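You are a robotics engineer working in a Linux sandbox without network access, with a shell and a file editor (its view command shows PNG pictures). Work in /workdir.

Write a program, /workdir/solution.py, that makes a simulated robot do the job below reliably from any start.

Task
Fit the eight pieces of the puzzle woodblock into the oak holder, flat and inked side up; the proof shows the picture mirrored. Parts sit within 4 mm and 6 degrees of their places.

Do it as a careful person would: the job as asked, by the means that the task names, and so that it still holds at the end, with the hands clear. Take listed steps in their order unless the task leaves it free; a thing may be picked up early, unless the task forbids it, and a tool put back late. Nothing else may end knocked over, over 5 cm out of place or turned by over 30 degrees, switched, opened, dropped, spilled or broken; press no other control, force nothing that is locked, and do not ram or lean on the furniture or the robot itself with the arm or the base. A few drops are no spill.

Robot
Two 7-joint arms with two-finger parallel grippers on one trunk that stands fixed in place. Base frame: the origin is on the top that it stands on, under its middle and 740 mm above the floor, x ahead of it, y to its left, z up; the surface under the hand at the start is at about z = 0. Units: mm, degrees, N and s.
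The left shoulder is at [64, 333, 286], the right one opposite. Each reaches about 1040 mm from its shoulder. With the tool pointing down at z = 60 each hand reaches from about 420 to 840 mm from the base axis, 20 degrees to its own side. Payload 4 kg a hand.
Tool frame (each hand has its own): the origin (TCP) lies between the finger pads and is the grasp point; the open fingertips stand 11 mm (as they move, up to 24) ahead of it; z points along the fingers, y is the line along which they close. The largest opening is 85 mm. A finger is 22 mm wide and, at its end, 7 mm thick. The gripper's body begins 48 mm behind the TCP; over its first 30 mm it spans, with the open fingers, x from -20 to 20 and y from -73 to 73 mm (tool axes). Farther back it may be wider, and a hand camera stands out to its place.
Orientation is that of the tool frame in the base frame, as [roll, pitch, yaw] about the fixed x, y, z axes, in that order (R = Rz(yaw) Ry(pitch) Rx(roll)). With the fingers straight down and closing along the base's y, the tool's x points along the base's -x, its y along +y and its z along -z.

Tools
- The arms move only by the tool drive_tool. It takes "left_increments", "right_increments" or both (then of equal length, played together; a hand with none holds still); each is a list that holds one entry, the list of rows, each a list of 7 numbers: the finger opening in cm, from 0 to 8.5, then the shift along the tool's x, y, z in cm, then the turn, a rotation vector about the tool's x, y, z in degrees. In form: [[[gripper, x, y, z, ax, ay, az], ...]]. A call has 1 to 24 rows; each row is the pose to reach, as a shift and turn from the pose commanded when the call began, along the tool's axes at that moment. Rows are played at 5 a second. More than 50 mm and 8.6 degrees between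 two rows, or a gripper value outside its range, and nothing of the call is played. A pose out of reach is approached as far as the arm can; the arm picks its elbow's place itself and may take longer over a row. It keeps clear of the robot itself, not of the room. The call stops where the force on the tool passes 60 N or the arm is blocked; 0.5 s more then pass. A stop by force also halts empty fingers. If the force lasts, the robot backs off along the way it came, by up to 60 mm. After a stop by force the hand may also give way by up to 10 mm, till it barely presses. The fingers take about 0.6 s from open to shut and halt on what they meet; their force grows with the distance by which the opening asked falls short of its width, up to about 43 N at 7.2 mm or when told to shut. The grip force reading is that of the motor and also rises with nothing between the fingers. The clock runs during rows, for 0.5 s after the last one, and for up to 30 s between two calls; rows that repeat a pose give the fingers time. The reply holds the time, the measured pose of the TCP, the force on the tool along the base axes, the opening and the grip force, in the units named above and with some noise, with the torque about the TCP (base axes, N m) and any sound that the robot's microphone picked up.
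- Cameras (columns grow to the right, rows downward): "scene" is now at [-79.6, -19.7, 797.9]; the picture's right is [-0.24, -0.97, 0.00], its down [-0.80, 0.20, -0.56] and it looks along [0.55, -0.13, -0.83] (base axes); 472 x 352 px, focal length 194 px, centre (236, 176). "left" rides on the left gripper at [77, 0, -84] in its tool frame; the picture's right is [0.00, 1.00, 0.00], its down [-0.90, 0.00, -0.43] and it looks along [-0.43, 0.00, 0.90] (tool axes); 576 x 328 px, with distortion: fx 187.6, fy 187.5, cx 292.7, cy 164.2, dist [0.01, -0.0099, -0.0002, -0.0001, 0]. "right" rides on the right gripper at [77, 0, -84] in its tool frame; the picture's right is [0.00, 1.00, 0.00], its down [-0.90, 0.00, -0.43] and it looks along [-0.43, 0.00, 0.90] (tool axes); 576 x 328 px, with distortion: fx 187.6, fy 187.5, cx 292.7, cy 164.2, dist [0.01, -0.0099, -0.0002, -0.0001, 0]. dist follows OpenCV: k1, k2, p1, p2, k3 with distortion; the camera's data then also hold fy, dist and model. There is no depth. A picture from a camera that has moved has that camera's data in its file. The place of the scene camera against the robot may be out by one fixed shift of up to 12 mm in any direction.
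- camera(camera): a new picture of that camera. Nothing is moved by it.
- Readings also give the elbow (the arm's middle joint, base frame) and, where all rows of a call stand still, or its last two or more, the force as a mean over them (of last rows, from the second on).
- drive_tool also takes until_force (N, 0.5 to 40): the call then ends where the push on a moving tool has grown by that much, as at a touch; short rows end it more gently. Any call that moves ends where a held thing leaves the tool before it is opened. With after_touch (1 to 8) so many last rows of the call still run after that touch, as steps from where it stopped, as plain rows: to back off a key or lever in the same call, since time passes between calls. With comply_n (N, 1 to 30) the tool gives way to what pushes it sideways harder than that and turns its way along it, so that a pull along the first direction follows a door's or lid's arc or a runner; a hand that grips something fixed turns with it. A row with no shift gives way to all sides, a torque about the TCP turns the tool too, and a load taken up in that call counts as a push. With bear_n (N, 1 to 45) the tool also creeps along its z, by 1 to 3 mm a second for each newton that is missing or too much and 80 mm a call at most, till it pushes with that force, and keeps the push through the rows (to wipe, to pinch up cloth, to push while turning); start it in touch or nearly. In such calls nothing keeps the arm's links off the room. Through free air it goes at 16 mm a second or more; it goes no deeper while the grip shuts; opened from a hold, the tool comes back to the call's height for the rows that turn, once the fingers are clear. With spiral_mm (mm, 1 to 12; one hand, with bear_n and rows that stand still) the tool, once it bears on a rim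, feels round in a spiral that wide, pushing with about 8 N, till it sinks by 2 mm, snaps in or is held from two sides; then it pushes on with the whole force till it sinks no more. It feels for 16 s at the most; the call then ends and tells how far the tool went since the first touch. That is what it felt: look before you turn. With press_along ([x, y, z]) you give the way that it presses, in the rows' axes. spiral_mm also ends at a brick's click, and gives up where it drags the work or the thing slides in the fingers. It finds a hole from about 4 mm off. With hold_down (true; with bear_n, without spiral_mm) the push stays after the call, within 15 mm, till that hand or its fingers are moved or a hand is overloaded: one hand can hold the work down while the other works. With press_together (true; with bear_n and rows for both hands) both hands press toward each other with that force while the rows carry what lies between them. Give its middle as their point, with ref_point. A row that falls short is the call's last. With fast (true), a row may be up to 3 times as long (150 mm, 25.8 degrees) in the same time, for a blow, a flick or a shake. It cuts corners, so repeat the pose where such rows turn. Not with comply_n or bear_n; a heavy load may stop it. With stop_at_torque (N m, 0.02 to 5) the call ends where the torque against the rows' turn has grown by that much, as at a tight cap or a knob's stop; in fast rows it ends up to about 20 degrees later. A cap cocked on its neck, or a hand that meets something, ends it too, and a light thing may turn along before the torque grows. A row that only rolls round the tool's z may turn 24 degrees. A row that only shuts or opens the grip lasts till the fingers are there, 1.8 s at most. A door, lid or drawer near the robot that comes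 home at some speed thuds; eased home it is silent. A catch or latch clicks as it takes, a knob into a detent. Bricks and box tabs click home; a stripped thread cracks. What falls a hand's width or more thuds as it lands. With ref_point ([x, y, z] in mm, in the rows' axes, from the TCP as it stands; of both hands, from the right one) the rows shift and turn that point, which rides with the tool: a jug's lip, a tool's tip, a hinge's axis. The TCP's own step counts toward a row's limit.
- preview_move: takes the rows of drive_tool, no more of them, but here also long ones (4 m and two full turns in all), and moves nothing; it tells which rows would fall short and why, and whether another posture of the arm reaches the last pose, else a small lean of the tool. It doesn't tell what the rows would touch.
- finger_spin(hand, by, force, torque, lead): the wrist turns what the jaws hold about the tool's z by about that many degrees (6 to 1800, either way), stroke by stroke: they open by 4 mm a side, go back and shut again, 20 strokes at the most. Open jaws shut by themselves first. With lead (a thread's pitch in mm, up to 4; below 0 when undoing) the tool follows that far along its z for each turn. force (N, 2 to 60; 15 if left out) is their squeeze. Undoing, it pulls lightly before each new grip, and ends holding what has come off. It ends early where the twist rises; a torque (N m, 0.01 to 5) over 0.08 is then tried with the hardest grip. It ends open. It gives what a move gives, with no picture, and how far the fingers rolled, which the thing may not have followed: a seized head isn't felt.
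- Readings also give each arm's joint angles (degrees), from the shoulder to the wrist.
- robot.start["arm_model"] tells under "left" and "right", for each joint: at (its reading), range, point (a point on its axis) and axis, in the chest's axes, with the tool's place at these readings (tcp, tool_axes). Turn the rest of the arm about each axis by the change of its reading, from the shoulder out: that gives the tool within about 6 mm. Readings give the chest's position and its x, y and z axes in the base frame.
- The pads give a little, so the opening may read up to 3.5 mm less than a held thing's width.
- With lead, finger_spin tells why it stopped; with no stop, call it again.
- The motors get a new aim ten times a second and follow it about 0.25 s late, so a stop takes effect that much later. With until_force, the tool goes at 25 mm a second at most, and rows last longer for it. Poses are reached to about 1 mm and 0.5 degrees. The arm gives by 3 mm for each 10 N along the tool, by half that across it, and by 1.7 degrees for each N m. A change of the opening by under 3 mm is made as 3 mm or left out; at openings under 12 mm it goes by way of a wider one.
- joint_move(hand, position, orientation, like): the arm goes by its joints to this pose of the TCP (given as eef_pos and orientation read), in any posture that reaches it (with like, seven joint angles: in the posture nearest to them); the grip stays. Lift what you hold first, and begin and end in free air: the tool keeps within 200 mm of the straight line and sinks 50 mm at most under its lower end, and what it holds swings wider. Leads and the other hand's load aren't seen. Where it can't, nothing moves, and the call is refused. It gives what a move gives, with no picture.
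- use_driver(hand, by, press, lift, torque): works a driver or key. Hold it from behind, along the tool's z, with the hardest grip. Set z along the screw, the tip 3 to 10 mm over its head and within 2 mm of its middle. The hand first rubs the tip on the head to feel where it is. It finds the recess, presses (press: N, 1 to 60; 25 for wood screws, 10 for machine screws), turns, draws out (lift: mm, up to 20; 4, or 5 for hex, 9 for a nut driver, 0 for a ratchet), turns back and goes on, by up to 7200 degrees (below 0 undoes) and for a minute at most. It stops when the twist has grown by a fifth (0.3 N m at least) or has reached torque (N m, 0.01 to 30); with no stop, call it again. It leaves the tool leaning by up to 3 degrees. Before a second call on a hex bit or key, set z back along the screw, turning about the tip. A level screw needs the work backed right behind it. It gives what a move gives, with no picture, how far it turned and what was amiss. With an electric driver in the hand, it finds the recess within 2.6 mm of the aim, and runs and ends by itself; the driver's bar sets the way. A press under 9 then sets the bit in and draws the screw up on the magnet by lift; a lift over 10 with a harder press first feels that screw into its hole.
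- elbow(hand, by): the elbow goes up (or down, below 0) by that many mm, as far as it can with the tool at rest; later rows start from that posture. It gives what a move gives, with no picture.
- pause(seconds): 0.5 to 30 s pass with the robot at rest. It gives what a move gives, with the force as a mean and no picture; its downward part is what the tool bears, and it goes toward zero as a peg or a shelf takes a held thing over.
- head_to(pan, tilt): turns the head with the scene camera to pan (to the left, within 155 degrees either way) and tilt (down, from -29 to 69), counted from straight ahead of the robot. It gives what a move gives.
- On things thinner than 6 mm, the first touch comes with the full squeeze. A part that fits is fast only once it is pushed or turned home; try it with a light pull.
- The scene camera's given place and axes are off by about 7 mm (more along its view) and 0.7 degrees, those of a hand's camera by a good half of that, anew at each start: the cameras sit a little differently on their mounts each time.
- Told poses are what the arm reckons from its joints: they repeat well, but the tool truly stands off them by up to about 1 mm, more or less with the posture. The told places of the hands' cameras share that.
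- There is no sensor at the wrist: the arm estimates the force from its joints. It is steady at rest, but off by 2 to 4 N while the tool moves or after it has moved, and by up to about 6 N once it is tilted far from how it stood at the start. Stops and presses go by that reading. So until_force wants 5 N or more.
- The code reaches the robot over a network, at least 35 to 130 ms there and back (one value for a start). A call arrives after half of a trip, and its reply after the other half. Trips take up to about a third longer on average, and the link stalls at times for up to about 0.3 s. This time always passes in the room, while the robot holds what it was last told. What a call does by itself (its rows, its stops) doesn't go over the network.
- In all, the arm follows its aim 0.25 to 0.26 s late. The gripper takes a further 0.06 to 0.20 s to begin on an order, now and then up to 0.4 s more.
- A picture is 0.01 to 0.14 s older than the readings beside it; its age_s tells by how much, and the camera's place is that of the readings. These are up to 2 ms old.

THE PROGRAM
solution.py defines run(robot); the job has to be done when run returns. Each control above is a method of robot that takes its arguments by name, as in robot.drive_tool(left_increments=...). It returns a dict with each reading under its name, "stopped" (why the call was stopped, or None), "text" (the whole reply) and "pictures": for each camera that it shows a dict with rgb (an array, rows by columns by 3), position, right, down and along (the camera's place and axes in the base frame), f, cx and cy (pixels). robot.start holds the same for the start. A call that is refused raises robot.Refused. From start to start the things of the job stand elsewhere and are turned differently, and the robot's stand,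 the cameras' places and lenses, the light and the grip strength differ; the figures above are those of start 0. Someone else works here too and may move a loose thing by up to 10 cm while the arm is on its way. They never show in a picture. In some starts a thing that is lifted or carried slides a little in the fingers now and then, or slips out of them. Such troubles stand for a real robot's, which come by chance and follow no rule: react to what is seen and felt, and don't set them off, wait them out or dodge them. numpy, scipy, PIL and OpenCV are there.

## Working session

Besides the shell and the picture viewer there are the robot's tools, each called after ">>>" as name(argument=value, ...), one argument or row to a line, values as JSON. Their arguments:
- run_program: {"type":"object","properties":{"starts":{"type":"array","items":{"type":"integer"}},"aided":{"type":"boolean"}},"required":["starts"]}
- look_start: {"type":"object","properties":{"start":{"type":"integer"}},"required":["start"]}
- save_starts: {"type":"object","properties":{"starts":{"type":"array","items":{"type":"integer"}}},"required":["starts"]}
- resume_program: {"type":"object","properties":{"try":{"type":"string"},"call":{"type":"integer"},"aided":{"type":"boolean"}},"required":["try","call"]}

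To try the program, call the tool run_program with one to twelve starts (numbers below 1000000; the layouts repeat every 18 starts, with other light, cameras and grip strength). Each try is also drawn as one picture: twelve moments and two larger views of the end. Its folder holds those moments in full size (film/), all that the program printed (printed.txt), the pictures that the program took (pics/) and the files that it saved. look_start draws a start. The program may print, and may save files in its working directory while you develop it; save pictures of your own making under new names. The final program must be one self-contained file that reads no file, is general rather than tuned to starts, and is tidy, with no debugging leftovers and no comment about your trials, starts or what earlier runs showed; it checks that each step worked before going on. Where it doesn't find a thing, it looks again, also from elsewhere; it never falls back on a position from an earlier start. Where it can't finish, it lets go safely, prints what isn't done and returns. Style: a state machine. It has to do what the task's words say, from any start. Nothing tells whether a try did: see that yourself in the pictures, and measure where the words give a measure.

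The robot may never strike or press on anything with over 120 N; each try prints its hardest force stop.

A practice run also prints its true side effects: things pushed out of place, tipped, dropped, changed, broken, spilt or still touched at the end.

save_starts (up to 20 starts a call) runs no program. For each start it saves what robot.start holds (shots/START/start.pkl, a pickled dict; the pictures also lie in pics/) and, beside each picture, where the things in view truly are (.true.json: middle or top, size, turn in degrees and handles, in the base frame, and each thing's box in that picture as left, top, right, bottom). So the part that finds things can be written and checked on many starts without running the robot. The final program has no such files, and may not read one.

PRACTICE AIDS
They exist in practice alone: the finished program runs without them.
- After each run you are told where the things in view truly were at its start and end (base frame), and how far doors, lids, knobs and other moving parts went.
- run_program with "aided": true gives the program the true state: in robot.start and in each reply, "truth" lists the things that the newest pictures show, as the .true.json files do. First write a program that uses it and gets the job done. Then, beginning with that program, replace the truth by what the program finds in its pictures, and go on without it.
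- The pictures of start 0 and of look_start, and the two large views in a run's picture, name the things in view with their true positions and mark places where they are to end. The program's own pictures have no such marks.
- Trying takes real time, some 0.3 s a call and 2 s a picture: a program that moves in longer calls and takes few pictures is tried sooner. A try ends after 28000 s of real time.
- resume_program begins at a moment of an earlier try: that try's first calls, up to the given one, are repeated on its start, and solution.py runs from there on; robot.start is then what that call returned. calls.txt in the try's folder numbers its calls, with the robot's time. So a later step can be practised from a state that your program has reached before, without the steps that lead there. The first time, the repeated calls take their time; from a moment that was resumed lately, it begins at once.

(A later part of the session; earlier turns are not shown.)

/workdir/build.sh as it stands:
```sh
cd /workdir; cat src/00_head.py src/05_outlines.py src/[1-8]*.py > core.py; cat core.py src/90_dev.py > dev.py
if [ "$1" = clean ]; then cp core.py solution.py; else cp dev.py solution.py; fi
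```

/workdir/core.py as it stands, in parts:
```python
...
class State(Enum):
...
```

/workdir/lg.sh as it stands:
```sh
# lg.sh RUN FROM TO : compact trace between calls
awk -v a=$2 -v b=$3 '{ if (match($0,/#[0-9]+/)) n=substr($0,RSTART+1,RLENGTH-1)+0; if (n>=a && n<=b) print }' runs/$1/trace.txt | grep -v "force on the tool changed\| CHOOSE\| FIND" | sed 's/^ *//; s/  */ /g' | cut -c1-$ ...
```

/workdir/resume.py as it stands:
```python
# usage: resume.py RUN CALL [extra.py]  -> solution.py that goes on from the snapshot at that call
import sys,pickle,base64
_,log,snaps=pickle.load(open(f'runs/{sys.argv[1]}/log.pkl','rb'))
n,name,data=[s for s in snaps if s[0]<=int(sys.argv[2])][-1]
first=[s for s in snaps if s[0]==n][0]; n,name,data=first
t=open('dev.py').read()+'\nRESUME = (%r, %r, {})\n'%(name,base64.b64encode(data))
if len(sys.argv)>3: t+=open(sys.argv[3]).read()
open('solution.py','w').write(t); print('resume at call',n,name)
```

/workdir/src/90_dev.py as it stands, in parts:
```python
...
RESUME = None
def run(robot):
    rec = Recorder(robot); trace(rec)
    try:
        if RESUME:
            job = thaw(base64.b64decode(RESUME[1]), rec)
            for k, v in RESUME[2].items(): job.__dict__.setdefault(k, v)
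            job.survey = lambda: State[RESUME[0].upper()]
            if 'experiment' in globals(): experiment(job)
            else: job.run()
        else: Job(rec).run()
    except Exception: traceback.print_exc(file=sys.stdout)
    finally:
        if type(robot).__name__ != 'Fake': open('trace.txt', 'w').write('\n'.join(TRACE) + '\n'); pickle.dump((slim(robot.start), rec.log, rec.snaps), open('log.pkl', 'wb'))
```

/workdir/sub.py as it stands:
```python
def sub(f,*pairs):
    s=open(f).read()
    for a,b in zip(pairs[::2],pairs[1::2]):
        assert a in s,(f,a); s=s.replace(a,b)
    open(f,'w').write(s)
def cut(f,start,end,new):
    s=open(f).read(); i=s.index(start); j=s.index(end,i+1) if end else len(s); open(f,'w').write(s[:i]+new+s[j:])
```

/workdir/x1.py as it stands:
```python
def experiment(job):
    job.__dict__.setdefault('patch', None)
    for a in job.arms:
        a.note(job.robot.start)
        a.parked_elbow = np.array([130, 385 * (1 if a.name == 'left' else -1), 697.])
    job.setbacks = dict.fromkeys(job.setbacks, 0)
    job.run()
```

>>> resume_program(
  try="014_start32",
  call=418,
)

```text
start 32: the program ran to its end; ended at 567 s after 0 calls; force stops 0; side effects: none; picture: runs/016_start32/film.png
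truly, at the start (base frame, mm): orange woodblock piece middle [219.0, 513.0, 15.0], turned 118.0 degrees; yellow woodblock piece middle [316.0, 299.0, 18.0], turned -124.0 degrees; pink woodblock piece middle [388.0, -91.0, 18.0], turned -86.0 degrees; green woodblock piece middle [233.0, 410.0, 18.0], turned -112.0 degrees; purple woodblock piece middle [356.0, -265.0, 18.0], turned -87.0 degrees; teal woodblock piece middle [349.0, 486.0, 18.0], turned -84.0 degrees; blue woodblock piece middle [185.0, -178.0, 18.0], turned 104.0 degrees; red woodblock piece middle [461.0, -262.0, 15.0], turned 71.0 degrees; woodblock proof middle [550.0, 10.0, 120.0], turned -90.0 degrees; oak block holder middle [290.0, 110.0, 16.0], turned -90.0 degrees; woodblock work board middle [310.0, 110.0, 5.0], turned -90.0 degrees
truly, at the end (base frame, mm): orange woodblock piece middle [313.0, 106.0, 23.0], turned -90.0 degrees; yellow woodblock piece middle [332.0, 158.0, 23.0], turned -90.0 degrees; pink woodblock piece middle [329.0, 71.0, 23.0], turned -90.0 degrees; green woodblock piece middle [306.0, 153.0, 23.0], turned -89.0 degrees; purple woodblock piece middle [300.0, 64.0, 23.0], turned -89.0 degrees; teal woodblock piece middle [399.0, 216.0, 25.0], turned -92.0 degrees; blue woodblock piece middle [242.0, 78.0, 23.0], turned -90.0 degrees; red woodblock piece middle [245.0, 155.0, 23.0], turned -90.0 degrees; woodblock work board middle [310.0, 110.0, 5.0], turned -90.0 degrees; oak block holder middle [290.0, 110.0, 16.0], turned -90.0 degrees; woodblock proof middle [550.0, 10.0, 120.0], turned -90.0 degrees; steel ruler middle [812.0, 308.0, 3.0], turned 89.0 degrees; painted card cut-out middle [785.0, 418.0, 6.0], turned 104.0 degrees; painted card cut-out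 middle [795.0, 424.0, 5.0], turned 101.0 degrees
truly, parts that move: titanium white pail handle turns from -126 (shut) to 126 (open) degrees: 126 at the start, 126 to 126 on the way, 126 at the end
Traceback (most recent call last):
  File "solution.py", line 1901, in run
    if 'experiment' in globals(): experiment(job)
                                  ~~~~~~~~~~^^^^^
  File "solution.py", line 1915, in experiment
    job.run()
    ~~~~~~~^^
  File "solution.py", line 1305, in run
    state = getattr(self, state.name.lower())()
  File "solution.py", line 1858, in w
    note('#%d t=%.0f %s %s %s' % (len(robot.log), robot.t, name.upper(), self.colour, self.arm.name if self.arm else '')); robot.snaps.append((len(robot.log), name, freeze(self))); return f(self)
                                                                                                                                                                     ~~~~~~^^^^^^
  File "solution.py", line 1886, in freeze
    b = io.BytesIO(); Pk(b).dump(job.__dict__); return b.getvalue()
                      ~~~~~~~~~~^^^^^^^^^^^^^^
AttributeError: Can't get local object 'run.<locals>.<lambda>'
```

```bash
cd /workdir && export OMP_NUM_THREADS=1 && python - <<'EOF'
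from sub import sub
sub('src/90_dev.py',"job.survey = lambda: State[RESUME[0].upper()]","Job.survey = lambda j: State[RESUME[0].upper()]")
EOF
sh build.sh; python resume.py 014_start32 419 x1.py
```

```text
resume at call 418 choose
```

>>> resume_program(
  try="014_start32",
  call=418,
)

```text
start 32: the program ran to its end; ended at 682 s after 59 calls; force stops 0; side effects: none; picture: runs/017_start32/film.png
truly, at the start (base frame, mm): orange woodblock piece middle [219.0, 513.0, 15.0], turned 118.0 degrees; yellow woodblock piece middle [316.0, 299.0, 18.0], turned -124.0 degrees; pink woodblock piece middle [388.0, -91.0, 18.0], turned -86.0 degrees; green woodblock piece middle [233.0, 410.0, 18.0], turned -112.0 degrees; purple woodblock piece middle [356.0, -265.0, 18.0], turned -87.0 degrees; teal woodblock piece middle [349.0, 486.0, 18.0], turned -84.0 degrees; blue woodblock piece middle [185.0, -178.0, 18.0], turned 104.0 degrees; red woodblock piece middle [461.0, -262.0, 15.0], turned 71.0 degrees; woodblock proof middle [550.0, 10.0, 120.0], turned -90.0 degrees; oak block holder middle [290.0, 110.0, 16.0], turned -90.0 degrees; woodblock work board middle [310.0, 110.0, 5.0], turned -90.0 degrees
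truly, at the end (base frame, mm): orange woodblock piece middle [313.0, 106.0, 23.0], turned -90.0 degrees; yellow woodblock piece middle [332.0, 158.0, 23.0], turned -90.0 degrees; pink woodblock piece middle [329.0, 71.0, 23.0], turned -90.0 degrees; green woodblock piece middle [306.0, 153.0, 23.0], turned -89.0 degrees; purple woodblock piece middle [300.0, 64.0, 23.0], turned -90.0 degrees; teal woodblock piece middle [266.0, 110.0, 23.0], turned -90.0 degrees; blue woodblock piece middle [242.0, 78.0, 23.0], turned -90.0 degrees; red woodblock piece middle [245.0, 155.0, 23.0], turned -90.0 degrees; paint pail lid middle [728.0, 607.0, 171.0], turned 12.0 degrees; titanium white pail handle middle [739.0, 557.0, 105.0], turned to 126.0 degrees (shut -126.0, open 126.0); paint pail middle [728.0, 607.0, 88.0], turned 12.0 degrees; paint jar lid middle [638.0, 881.0, 160.0], turned 24.0 degrees
truly, parts that move: titanium white pail handle turns from -126 (shut) to 126 (open) degrees: 126 at the start, 126 to 126 on the way, 126 at the end
All eight pieces lie in the holder.
```

```bash
cd /workdir && sh lg.sh 017_start32 0 100 200
```

```text
#4 observe -
#4 bare_patches [array([396.74, 210.86, 27. ])]
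#4 t=579 TURN_UP teal left
#11 fit_tumbled [407.22 207.62 21.85] x [-0.05 -1. -0. ] z [ 1. -0.05 -0.01] low 8.6
#14 feel left 0.0 z 47.0
#16 t=605 SET_ASIDE teal left
#19 feel left 9.6 z 42.8
#24 observe teal(313.3 256.8 27.0 yaw 177.3 tilt 0.0)
#24 t=624 PICK teal left
#24 best_grasp cost 2.7 right lean 0 roll 0 w 23.7 at [-2. 1.42] fits True twist -69
#28 observe teal(313.9 256.8 27.0 yaw 177.3 tilt 0.0)
#30 feel left 0.0 z 45.1
#34 t=643 CARRY teal right
#35 t=647 INSERT teal right
#36 see_over_holder at [ 0.09 -0.42 -0.04] entry [-0.04 0.6 -0.23] clear 0.36 of 0.79 bottom 44.3..45.0 inhand [-1.6 0.8 -0.2] [-0.2 -0.4 -0.1]
#38 see_over_holder at [-0.11 0.26 -0.11] entry [-0.03 0.56 -0.27] clear 0.89 of 0.84 bottom 33.8..34.6 inhand [-2.1 0.5 -0.1] [-0.3 -0.3 -0.2]
#39 feel left 7.9 z 56.0
#40 see_over_holder at [ 0.09 -0.18 0.03] entry [-0.02 0.52 -0.24] clear 0.65 of 0.87 bottom 19.2..19.9 inhand [-1.9 0.9 0.1] [-0.4 -0.4 -0.1]
#43 t=656 VERIFY teal right
#44 see_in_holder [ 0.26 0.52 -0.02] z 32.0..32.0 felt False holder (291.3 110.5 23.0 yaw -90.2 tilt 0.0)
#44 t=656 PRESS teal right
#47 feel left 4.9 z 55.9
#51 t=668 VERIFY teal right
#52 see_in_holder [0.36 0.46 0.04] z 32.0..32.0 felt True holder (291.2 110.2 23.0 yaw -90.2 tilt 0.0)
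teal is fitted
#52 t=668 INSPECT None right
#57 examine red 0.98 [-0.3 0. 0. ] pin 0.97 [ 0.4 0.5 -0.1] yel 0.95 [-0.4 0.7 0.4] ora 0.91 [ 0.3 0.9 -0.6] gre 0.93 [0.3 0.3 0.2] pur 0.98 [-0.1 0.4 0.3] blu 0.94 [ 0.6 -0.3 -0.3] tea 0.95 [ 0.3 0.3
#57 t=674 FINISH None right
All eight pieces lie in the holder.
```

View /workdir/runs/017_start32/film.png

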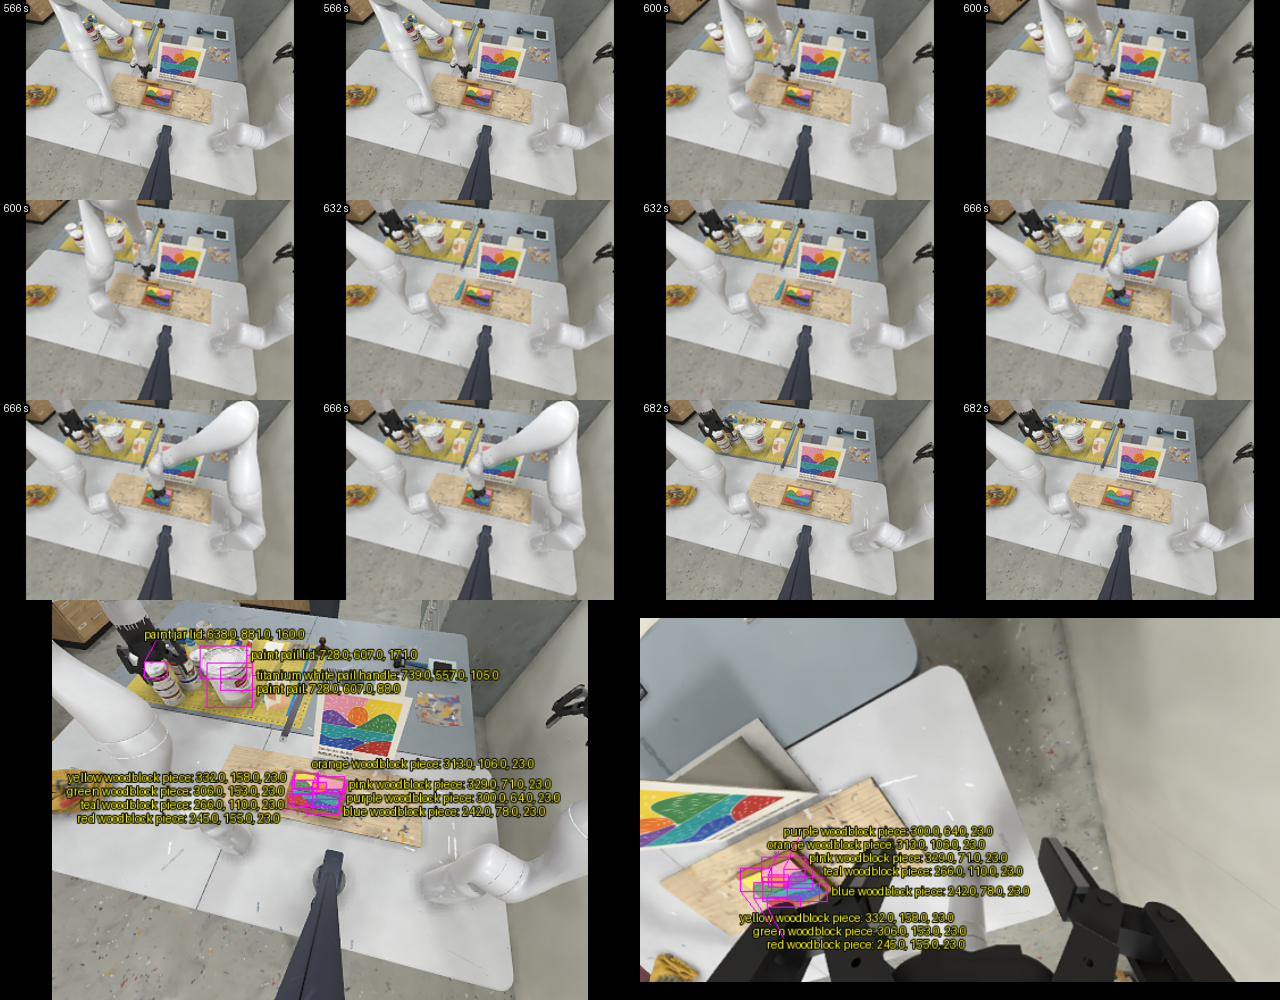

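```bash
cd /workdir && sh build.sh
```

```text
(no output)
```

>>> run_program(
  starts=[45,46,47,48,49,50,51,52,53],
)

```text
start 45: the program ran to its end; ended at 383 s after 287 calls; force stops 0; side effects: none; picture: runs/018_start45/film.png
truly, at the start (base frame, mm): orange woodblock piece middle [425.0, 611.0, 15.0], turned -50.0 degrees; yellow woodblock piece middle [366.0, 399.0, 18.0], turned -124.0 degrees; pink woodblock piece middle [375.0, 32.0, 18.0], turned -39.0 degrees; green woodblock piece middle [315.0, 529.0, 18.0], turned -92.0 degrees; purple woodblock piece middle [480.0, -115.0, 18.0], turned 158.0 degrees; teal woodblock piece middle [461.0, 384.0, 18.0], turned 94.0 degrees; blue woodblock piece middle [228.0, -73.0, 18.0], turned -15.0 degrees; red woodblock piece middle [368.0, -98.0, 18.0], turned -164.0 degrees; woodblock proof middle [600.0, 110.0, 120.0], turned -90.0 degrees; oak block holder middle [340.0, 210.0, 16.0], turned -90.0 degrees; woodblock work board middle [360.0, 210.0, 5.0], turned -90.0 degrees; paint pail lid middle [778.0, 707.0, 171.0], turned 12.0 degrees
truly, at the end (base frame, mm): orange woodblock piece middle [363.0, 206.0, 23.0], turned -90.0 degrees; yellow woodblock piece middle [382.0, 258.0, 23.0], turned -90.0 degrees; pink woodblock piece middle [379.0, 171.0, 23.0], turned -90.0 degrees; green woodblock piece middle [356.0, 254.0, 23.0], turned -89.0 degrees; purple woodblock piece middle [350.0, 163.0, 23.0], turned -90.0 degrees; teal woodblock piece middle [316.0, 210.0, 23.0], turned -90.0 degrees; blue woodblock piece middle [292.0, 178.0, 23.0], turned -90.0 degrees; red woodblock piece middle [295.0, 255.0, 23.0], turned -90.0 degrees
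truly, parts that move: titanium white pail handle turns from -126 (shut) to 126 (open) degrees: 126 at the start, 126 to 126 on the way, 126 at the end
CARRY teal: stopped in row 11 (left hand): the held thing left the tool; the commanded pose is now the measured one
All eight pieces lie in the holder.

start 46: the program ran to its end; ended at 460 s after 324 calls; force stops 0; side effects: none; picture: runs/018_start46/film.png
truly, at the start (base frame, mm): orange woodblock piece middle [416.0, 102.0, 18.0], turned 169.0 degrees; yellow woodblock piece middle [250.0, 252.0, 18.0], turned -146.0 degrees; pink woodblock piece middle [394.0, -142.0, 18.0], turned 81.0 degrees; green woodblock piece middle [226.0, 389.0, 18.0], turned -37.0 degrees; purple woodblock piece middle [278.0, -316.0, 18.0], turned -35.0 degrees; teal woodblock piece middle [352.0, 448.0, 18.0], turned 92.0 degrees; blue woodblock piece middle [181.0, -180.0, 18.0], turned 157.0 degrees; red woodblock piece middle [463.0, -280.0, 15.0], turned -16.0 degrees; woodblock proof middle [550.0, -40.0, 120.0], turned -90.0 degrees; woodblock work board middle [310.0, 60.0, 5.0], turned -90.0 degrees; oak block holder middle [290.0, 60.0, 16.0], turned -90.0 degrees
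truly, at the end (base frame, mm): orange woodblock piece middle [313.0, 56.0, 23.0], turned -90.0 degrees; yellow woodblock piece middle [332.0, 108.0, 23.0], turned -90.0 degrees; pink woodblock piece middle [329.0, 21.0, 23.0], turned -90.0 degrees; green woodblock piece middle [305.0, 103.0, 23.0], turned -89.0 degrees; purple woodblock piece middle [300.0, 13.0, 23.0], turned -90.0 degrees; teal woodblock piece middle [266.0, 60.0, 23.0], turned -89.0 degrees; blue woodblock piece middle [242.0, 28.0, 23.0], turned -89.0 degrees; red woodblock piece middle [245.0, 105.0, 23.0], turned -90.0 degrees; paint pail lid middle [728.0, 557.0, 171.0], turned 12.0 degrees; paint jar lid middle [638.0, 831.0, 160.0], turned 24.0 degrees; titanium white pail handle middle [738.0, 507.0, 105.0], turned to 126.0 degrees (shut -126.0, open 126.0); paint jar middle [638.0, 831.0, 125.0], turned 24.0 degrees; paint pail middle [728.0, 557.0, 88.0], turned 12.0 degrees
truly, parts that move: titanium white pail handle turns from -126 (shut) to 126 (open) degrees: 126 at the start, 126 to 126 on the way, 126 at the end
All eight pieces lie in the holder.

start 47: the program ran to its end; ended at 379 s after 287 calls; force stops 0; side effects: none; picture: runs/018_start47/film.png
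truly, at the start (base frame, mm): orange woodblock piece middle [251.0, -13.0, 18.0], turned -169.0 degrees; yellow woodblock piece middle [289.0, -214.0, 18.0], turned 134.0 degrees; pink woodblock piece middle [641.0, -407.0, 18.0], turned -37.0 degrees; green woodblock piece middle [149.0, -91.0, 18.0], turned 161.0 degrees; purple woodblock piece middle [798.0, -498.0, 18.0], turned 43.0 degrees; teal woodblock piece middle [404.0, -99.0, 18.0], turned 49.0 degrees; blue woodblock piece middle [585.0, -628.0, 17.0], turned 15.0 degrees; red woodblock piece middle [502.0, -504.0, 18.0], turned -8.0 degrees; woodblock proof middle [700.0, -205.0, 120.0], turned -45.0 degrees; woodblock work board middle [460.0, -304.0, 5.0], turned -45.0 degrees; oak block holder middle [445.0, -318.0, 16.0], turned -45.0 degrees; titanium white pail handle middle [447.0, 315.0, 105.0], turned to 126.0 degrees (shut -126.0, open 126.0); paint pail lid middle [404.0, 343.0, 171.0], turned 57.0 degrees
truly, at the end (base frame, mm): orange woodblock piece middle [465.0, -305.0, 23.0], turned -45.0 degrees; yellow woodblock piece middle [441.0, -254.0, 23.0], turned -45.0 degrees; pink woodblock piece middle [501.0, -319.0, 23.0], turned -45.0 degrees; green woodblock piece middle [426.0, -276.0, 23.0], turned -45.0 degrees; purple woodblock piece middle [486.0, -344.0, 23.0], turned -45.0 degrees; teal woodblock piece middle [428.0, -336.0, 23.0], turned -45.0 degrees; blue woodblock piece middle [434.0, -375.0, 23.0], turned -44.0 degrees; red woodblock piece middle [382.0, -318.0, 23.0], turned -45.0 degrees; paint jar lid middle [250.0, 530.0, 160.0], turned 69.0 degrees; paint jar middle [250.0, 530.0, 125.0], turned 69.0 degrees; paint pail lid middle [404.0, 343.0, 171.0],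 turned 57.0 degrees; paint jar lid middle [251.0, 530.0, 77.0], turned 60.0 degrees; paint jar middle [349.0, 592.0, 42.0], turned 60.0 degrees; paint jar lid middle [146.0, 473.0, 160.0], turned 69.0 degrees; paint jar middle [251.0, 530.0, 42.0], turned 60.0 degrees; titanium white pail handle middle [447.0, 315.0, 105.0], turned to 126.0 degrees (shut -126.0, open 126.0)
truly, parts that move: titanium white pail handle turns from -126 (shut) to 126 (open) degrees: 126 at the start, 126 to 126 on the way, 126 at the end
All eight pieces lie in the holder.

start 48: the program ran to its end; ended at 777 s after 495 calls; force stops 0; side effects: none; picture: runs/018_start48/film.png
truly, at the start (base frame, mm): orange woodblock piece middle [352.0, 571.0, 18.0], turned -97.0 degrees; yellow woodblock piece middle [250.0, 422.0, 18.0], turned 154.0 degrees; pink woodblock piece middle [338.0, -5.0, 18.0], turned -127.0 degrees; green woodblock piece middle [180.0, 557.0, 18.0], turned 49.0 degrees; purple woodblock piece middle [242.0, -84.0, 18.0], turned 73.0 degrees; teal woodblock piece middle [372.0, 410.0, 18.0], turned 80.0 degrees; blue woodblock piece middle [156.0, 46.0, 18.0], turned -14.0 degrees; red woodblock piece middle [161.0, -94.0, 18.0], turned -68.0 degrees; woodblock proof middle [500.0, 110.0, 120.0], turned -90.0 degrees; paint pail lid middle [678.0, 707.0, 171.0], turned 12.0 degrees; titanium white pail handle middle [689.0, 657.0, 105.0], turned to 126.0 degrees (shut -126.0, open 126.0); paint pail middle [678.0, 707.0, 88.0], turned 12.0 degrees; oak block holder middle [240.0, 210.0, 16.0], turned -90.0 degrees; woodblock work board middle [260.0, 210.0, 5.0], turned -90.0 degrees; painted card cut-out middle [735.0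, 518.0, 6.0], turned 104.0 degrees; painted card cut-out middle [745.0, 524.0, 5.0], turned 101.0 degrees
truly, at the end (base frame, mm): orange woodblock piece middle [263.0, 206.0, 23.0], turned -89.0 degrees; yellow woodblock piece middle [281.0, 258.0, 23.0], turned -89.0 degrees; pink woodblock piece middle [279.0, 171.0, 23.0], turned -90.0 degrees; green woodblock piece middle [255.0, 253.0, 23.0], turned -88.0 degrees; purple woodblock piece middle [250.0, 163.0, 23.0], turned -90.0 degrees; teal woodblock piece middle [215.0, 210.0, 23.0], turned -90.0 degrees; blue woodblock piece middle [192.0, 178.0, 23.0], turned -90.0 degrees; red woodblock piece middle [195.0, 255.0, 23.0], turned -90.0 degrees; paint pail lid middle [678.0, 707.0, 171.0], turned 12.0 degrees; titanium white pail handle middle [689.0, 657.0, 105.0], turned to 126.0 degrees (shut -126.0, open 126.0); paint pail middle [678.0, 707.0, 88.0], turned 12.0 degrees
truly, parts that move: titanium white pail handle turns from -126 (shut) to 126 (open) degrees: 126 at the start, 126 to 126 on the way, 126 at the end
All eight pieces lie in the holder.

start 49: the program ran to its end; ended at 492 s after 327 calls; force stops 0; side effects: none; picture: runs/018_start49/film.png
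truly, at the start (base frame, mm): orange woodblock piece middle [296.0, 518.0, 14.0], turned 116.0 degrees; yellow woodblock piece middle [241.0, 332.0, 18.0], turned -118.0 degrees; pink woodblock piece middle [181.0, -108.0, 18.0], turned 0.0 degrees; green woodblock piece middle [171.0, 503.0, 18.0], turned 158.0 degrees; purple woodblock piece middle [234.0, -262.0, 18.0], turned 163.0 degrees; teal woodblock piece middle [359.0, 359.0, 18.0], turned -90.0 degrees; blue woodblock piece middle [136.0, -45.0, 18.0], turned -7.0 degrees; red woodblock piece middle [382.0, -238.0, 18.0], turned 178.0 degrees; woodblock proof middle [500.0, 10.0, 120.0], turned -90.0 degrees; woodblock work board middle [260.0, 110.0, 5.0], turned -90.0 degrees; oak block holder middle [240.0, 110.0, 16.0], turned -90.0 degrees; paint pail lid middle [678.0, 607.0, 171.0], turned 12.0 degrees; titanium white pail handle middle [689.0, 557.0, 105.0], turned to 126.0 degrees (shut -126.0, open 126.0)
truly, at the end (base frame, mm): orange woodblock piece middle [263.0, 106.0, 23.0], turned -90.0 degrees; yellow woodblock piece middle [282.0, 158.0, 23.0], turned -90.0 degrees; pink woodblock piece middle [279.0, 71.0, 23.0], turned -90.0 degrees; green woodblock piece middle [257.0, 153.0, 23.0], turned -89.0 degrees; purple woodblock piece middle [250.0, 63.0, 23.0], turned -90.0 degrees; teal woodblock piece middle [216.0, 110.0, 23.0], turned -90.0 degrees; blue woodblock piece middle [192.0, 78.0, 23.0], turned -90.0 degrees; red woodblock piece middle [195.0, 155.0, 23.0], turned -90.0 degrees; paint pail lid middle [678.0, 607.0, 171.0], turned 12.0 degrees; titanium white pail handle middle [689.0, 557.0, 105.0], turned to 126.0 degrees (shut -126.0, open 126.0); paint pail middle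 [678.0, 607.0, 88.0], turned 12.0 degrees; paint jar lid middle [588.0, 881.0, 160.0], turned 24.0 degrees; paint jar middle [588.0, 881.0, 125.0], turned 24.0 degrees
truly, parts that move: titanium white pail handle turns from -126 (shut) to 126 (open) degrees: 126 at the start, 126 to 126 on the way, 126 at the end
CARRY pink: stopped in row 5 (right hand): the held thing left the tool; the commanded pose is now the measured one
CARRY teal: stopped in row 6 (left hand): the held thing left the tool; the commanded pose is now the measured one
All eight pieces lie in the holder.

start 50: the program ran to its end; ended at 473 s after 354 calls; force stops 0; side effects: none; picture: runs/018_start50/film.png
truly, at the start (base frame, mm): orange woodblock piece middle [219.0, 513.0, 15.0], turned 118.0 degrees; yellow woodblock piece middle [316.0, 299.0, 18.0], turned -124.0 degrees; pink woodblock piece middle [388.0, -91.0, 18.0], turned -86.0 degrees; green woodblock piece middle [233.0, 410.0, 18.0], turned -112.0 degrees; purple woodblock piece middle [356.0, -265.0, 18.0], turned -87.0 degrees; teal woodblock piece middle [349.0, 486.0, 18.0], turned -84.0 degrees; blue woodblock piece middle [185.0, -178.0, 18.0], turned 104.0 degrees; red woodblock piece middle [461.0, -262.0, 15.0], turned 71.0 degrees; woodblock proof middle [550.0, 10.0, 120.0], turned -90.0 degrees; woodblock work board middle [310.0, 110.0, 5.0], turned -90.0 degrees; oak block holder middle [290.0, 110.0, 16.0], turned -90.0 degrees
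truly, at the end (base frame, mm): orange woodblock piece middle [313.0, 105.0, 23.0], turned -90.0 degrees; yellow woodblock piece middle [332.0, 157.0, 23.0], turned -90.0 degrees; pink woodblock piece middle [329.0, 71.0, 23.0], turned -90.0 degrees; green woodblock piece middle [306.0, 153.0, 23.0], turned -89.0 degrees; purple woodblock piece middle [300.0, 64.0, 23.0], turned -89.0 degrees; teal woodblock piece middle [265.0, 110.0, 23.0], turned -90.0 degrees; blue woodblock piece middle [242.0, 78.0, 23.0], turned -90.0 degrees; red woodblock piece middle [245.0, 155.0, 23.0], turned -90.0 degrees; paint pail lid middle [728.0, 607.0, 171.0], turned 12.0 degrees; titanium white pail handle middle [739.0, 557.0, 105.0], turned to 126.0 degrees (shut -126.0, open 126.0); paint jar lid middle [638.0, 881.0, 160.0], turned 24.0 degrees; paint pail middle [728.0, 607.0, 88.0], turned 12.0 degrees
truly, parts that move: titanium white pail handle turns from -126 (shut) to 126 (open) degrees: 126 at the start, 126 to 126 on the way, 126 at the end
All eight pieces lie in the holder.

start 51: the program ran to its end; ended at 446 s after 304 calls; force stops 0; side effects: none; picture: runs/018_start51/film.png
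truly, at the start (base frame, mm): orange woodblock piece middle [335.0, 670.0, 9.0], turned 9.0 degrees; yellow woodblock piece middle [317.0, 375.0, 18.0], turned 159.0 degrees; pink woodblock piece middle [415.0, 9.0, 18.0], turned -82.0 degrees; green woodblock piece middle [290.0, 537.0, 18.0], turned 159.0 degrees; purple woodblock piece middle [425.0, -194.0, 16.0], turned 107.0 degrees; teal woodblock piece middle [459.0, 459.0, 18.0], turned -90.0 degrees; blue woodblock piece middle [243.0, -56.0, 18.0], turned 53.0 degrees; red woodblock piece middle [428.0, -89.0, 18.0], turned 6.0 degrees; woodblock proof middle [600.0, 110.0, 120.0], turned -90.0 degrees; oak block holder middle [340.0, 210.0, 16.0], turned -90.0 degrees; woodblock work board middle [360.0, 210.0, 5.0], turned -90.0 degrees
truly, at the end (base frame, mm): orange woodblock piece middle [363.0, 205.0, 23.0], turned -90.0 degrees; yellow woodblock piece middle [382.0, 258.0, 23.0], turned -90.0 degrees; pink woodblock piece middle [379.0, 171.0, 23.0], turned -90.0 degrees; green woodblock piece middle [356.0, 254.0, 23.0], turned -89.0 degrees; purple woodblock piece middle [350.0, 163.0, 23.0], turned -90.0 degrees; teal woodblock piece middle [316.0, 210.0, 23.0], turned -90.0 degrees; blue woodblock piece middle [292.0, 178.0, 23.0], turned -89.0 degrees; red woodblock piece middle [295.0, 255.0, 23.0], turned -90.0 degrees
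truly, parts that move: titanium white pail handle turns from -126 (shut) to 126 (open) degrees: 126 at the start, 126 to 126 on the way, 126 at the end
PICK red: the piece has moved
PICK purple: stopped in row 7 (right hand): the held thing left the tool; the commanded pose is now the measured one
CARRY purple: stopped in row 3 (left hand): the held thing left the tool; the commanded pose is now the measured one
All eight pieces lie in the holder.

start 52: the program ran to its end; ended at 481 s after 326 calls; force stops 0; side effects: none; picture: runs/018_start52/film.png
truly, at the start (base frame, mm): orange woodblock piece middle [283.0, 270.0, 18.0], turned -37.0 degrees; yellow woodblock piece middle [172.0, 304.0, 18.0], turned -157.0 degrees; pink woodblock piece middle [211.0, -97.0, 18.0], turned 18.0 degrees; green woodblock piece middle [208.0, 480.0, 18.0], turned 4.0 degrees; purple woodblock piece middle [275.0, -276.0, 18.0], turned -143.0 degrees; teal woodblock piece middle [323.0, 424.0, 18.0], turned -93.0 degrees; blue woodblock piece middle [113.0, -233.0, 17.0], turned 5.0 degrees; red woodblock piece middle [411.0, -245.0, 14.0], turned -45.0 degrees; woodblock proof middle [500.0, 10.0, 120.0], turned -90.0 degrees; woodblock work board middle [260.0, 110.0, 5.0], turned -90.0 degrees; oak block holder middle [240.0, 110.0, 16.0], turned -90.0 degrees; steel ruler middle [762.0, 308.0, 3.0], turned 89.0 degrees
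truly, at the end (base frame, mm): orange woodblock piece middle [263.0, 106.0, 23.0], turned -90.0 degrees; yellow woodblock piece middle [282.0, 158.0, 23.0], turned -90.0 degrees; pink woodblock piece middle [279.0, 71.0, 23.0], turned -90.0 degrees; green woodblock piece middle [255.0, 153.0, 23.0], turned -88.0 degrees; purple woodblock piece middle [250.0, 63.0, 23.0], turned -90.0 degrees; teal woodblock piece middle [216.0, 110.0, 23.0], turned -90.0 degrees; blue woodblock piece middle [192.0, 78.0, 23.0], turned -90.0 degrees; red woodblock piece middle [195.0, 155.0, 23.0], turned -90.0 degrees; paint pail lid middle [678.0, 607.0, 171.0], turned 12.0 degrees; titanium white pail handle middle [688.0, 557.0, 105.0], turned to 126.0 degrees (shut -126.0, open 126.0); paint pail middle [678.0, 607.0, 88.0], turned 12.0 degrees; paint jar lid middle [588.0, 881.0, 160.0], turned 24.0 degrees; paint jar middle [588.0, 881.0, 125.0], turned 24.0 degrees
truly, parts that move: titanium white pail handle turns from -126 (shut) to 126 (open) degrees: 126 at the start, 126 to 126 on the way, 126 at the end
PICK blue: the piece is not seen in the fingers
All eight pieces lie in the holder.

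start 53: the program ran to its end; ended at 360 s after 269 calls; force stops 0; side effects: none; picture: runs/018_start53/film.png
truly, at the start (base frame, mm): orange woodblock piece middle [269.0, -23.0, 18.0], turned 71.0 degrees; yellow woodblock piece middle [270.0, -233.0, 18.0], turned -105.0 degrees; pink woodblock piece middle [626.0, -369.0, 18.0], turned -137.0 degrees; green woodblock piece middle [174.0, -86.0, 18.0], turned 110.0 degrees; purple woodblock piece middle [616.0, -606.0, 18.0], turned 90.0 degrees; teal woodblock piece middle [338.0, -73.0, 18.0], turned -135.0 degrees; blue woodblock piece middle [512.0, -512.0, 18.0], turned 155.0 degrees; red woodblock piece middle [737.0, -570.0, 20.0], turned 105.0 degrees; woodblock proof middle [700.0, -205.0, 120.0], turned -45.0 degrees; oak block holder middle [445.0, -318.0, 16.0], turned -45.0 degrees; woodblock work board middle [460.0, -304.0, 5.0], turned -45.0 degrees
truly, at the end (base frame, mm): orange woodblock piece middle [465.0, -305.0, 23.0], turned -45.0 degrees; yellow woodblock piece middle [441.0, -255.0, 23.0], turned -45.0 degrees; pink woodblock piece middle [501.0, -319.0, 23.0], turned -45.0 degrees; green woodblock piece middle [427.0, -276.0, 23.0], turned -44.0 degrees; purple woodblock piece middle [486.0, -344.0, 23.0], turned -45.0 degrees; teal woodblock piece middle [429.0, -335.0, 23.0], turned -45.0 degrees; blue woodblock piece middle [434.0, -375.0, 23.0], turned -44.0 degrees; red woodblock piece middle [382.0, -318.0, 23.0], turned -45.0 degrees; paint jar lid middle [250.0, 530.0, 160.0], turned 69.0 degrees; paint jar middle [250.0, 530.0, 125.0], turned 69.0 degrees; paint jar lid middle [349.0, 592.0, 77.0], turned 60.0 degrees; paint pail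 lid middle [404.0, 343.0, 171.0], turned 57.0 degrees; paint jar lid middle [251.0, 530.0, 77.0], turned 60.0 degrees; paint jar middle [349.0, 592.0, 42.0], turned 60.0 degrees; paint jar lid middle [146.0, 473.0, 160.0], turned 69.0 degrees; paint jar middle [251.0, 530.0, 42.0], turned 60.0 degrees
truly, parts that move: titanium white pail handle turns from -126 (shut) to 126 (open) degrees: 126 at the start, 126 to 126 on the way, 126 at the end
All eight pieces lie in the holder.
```

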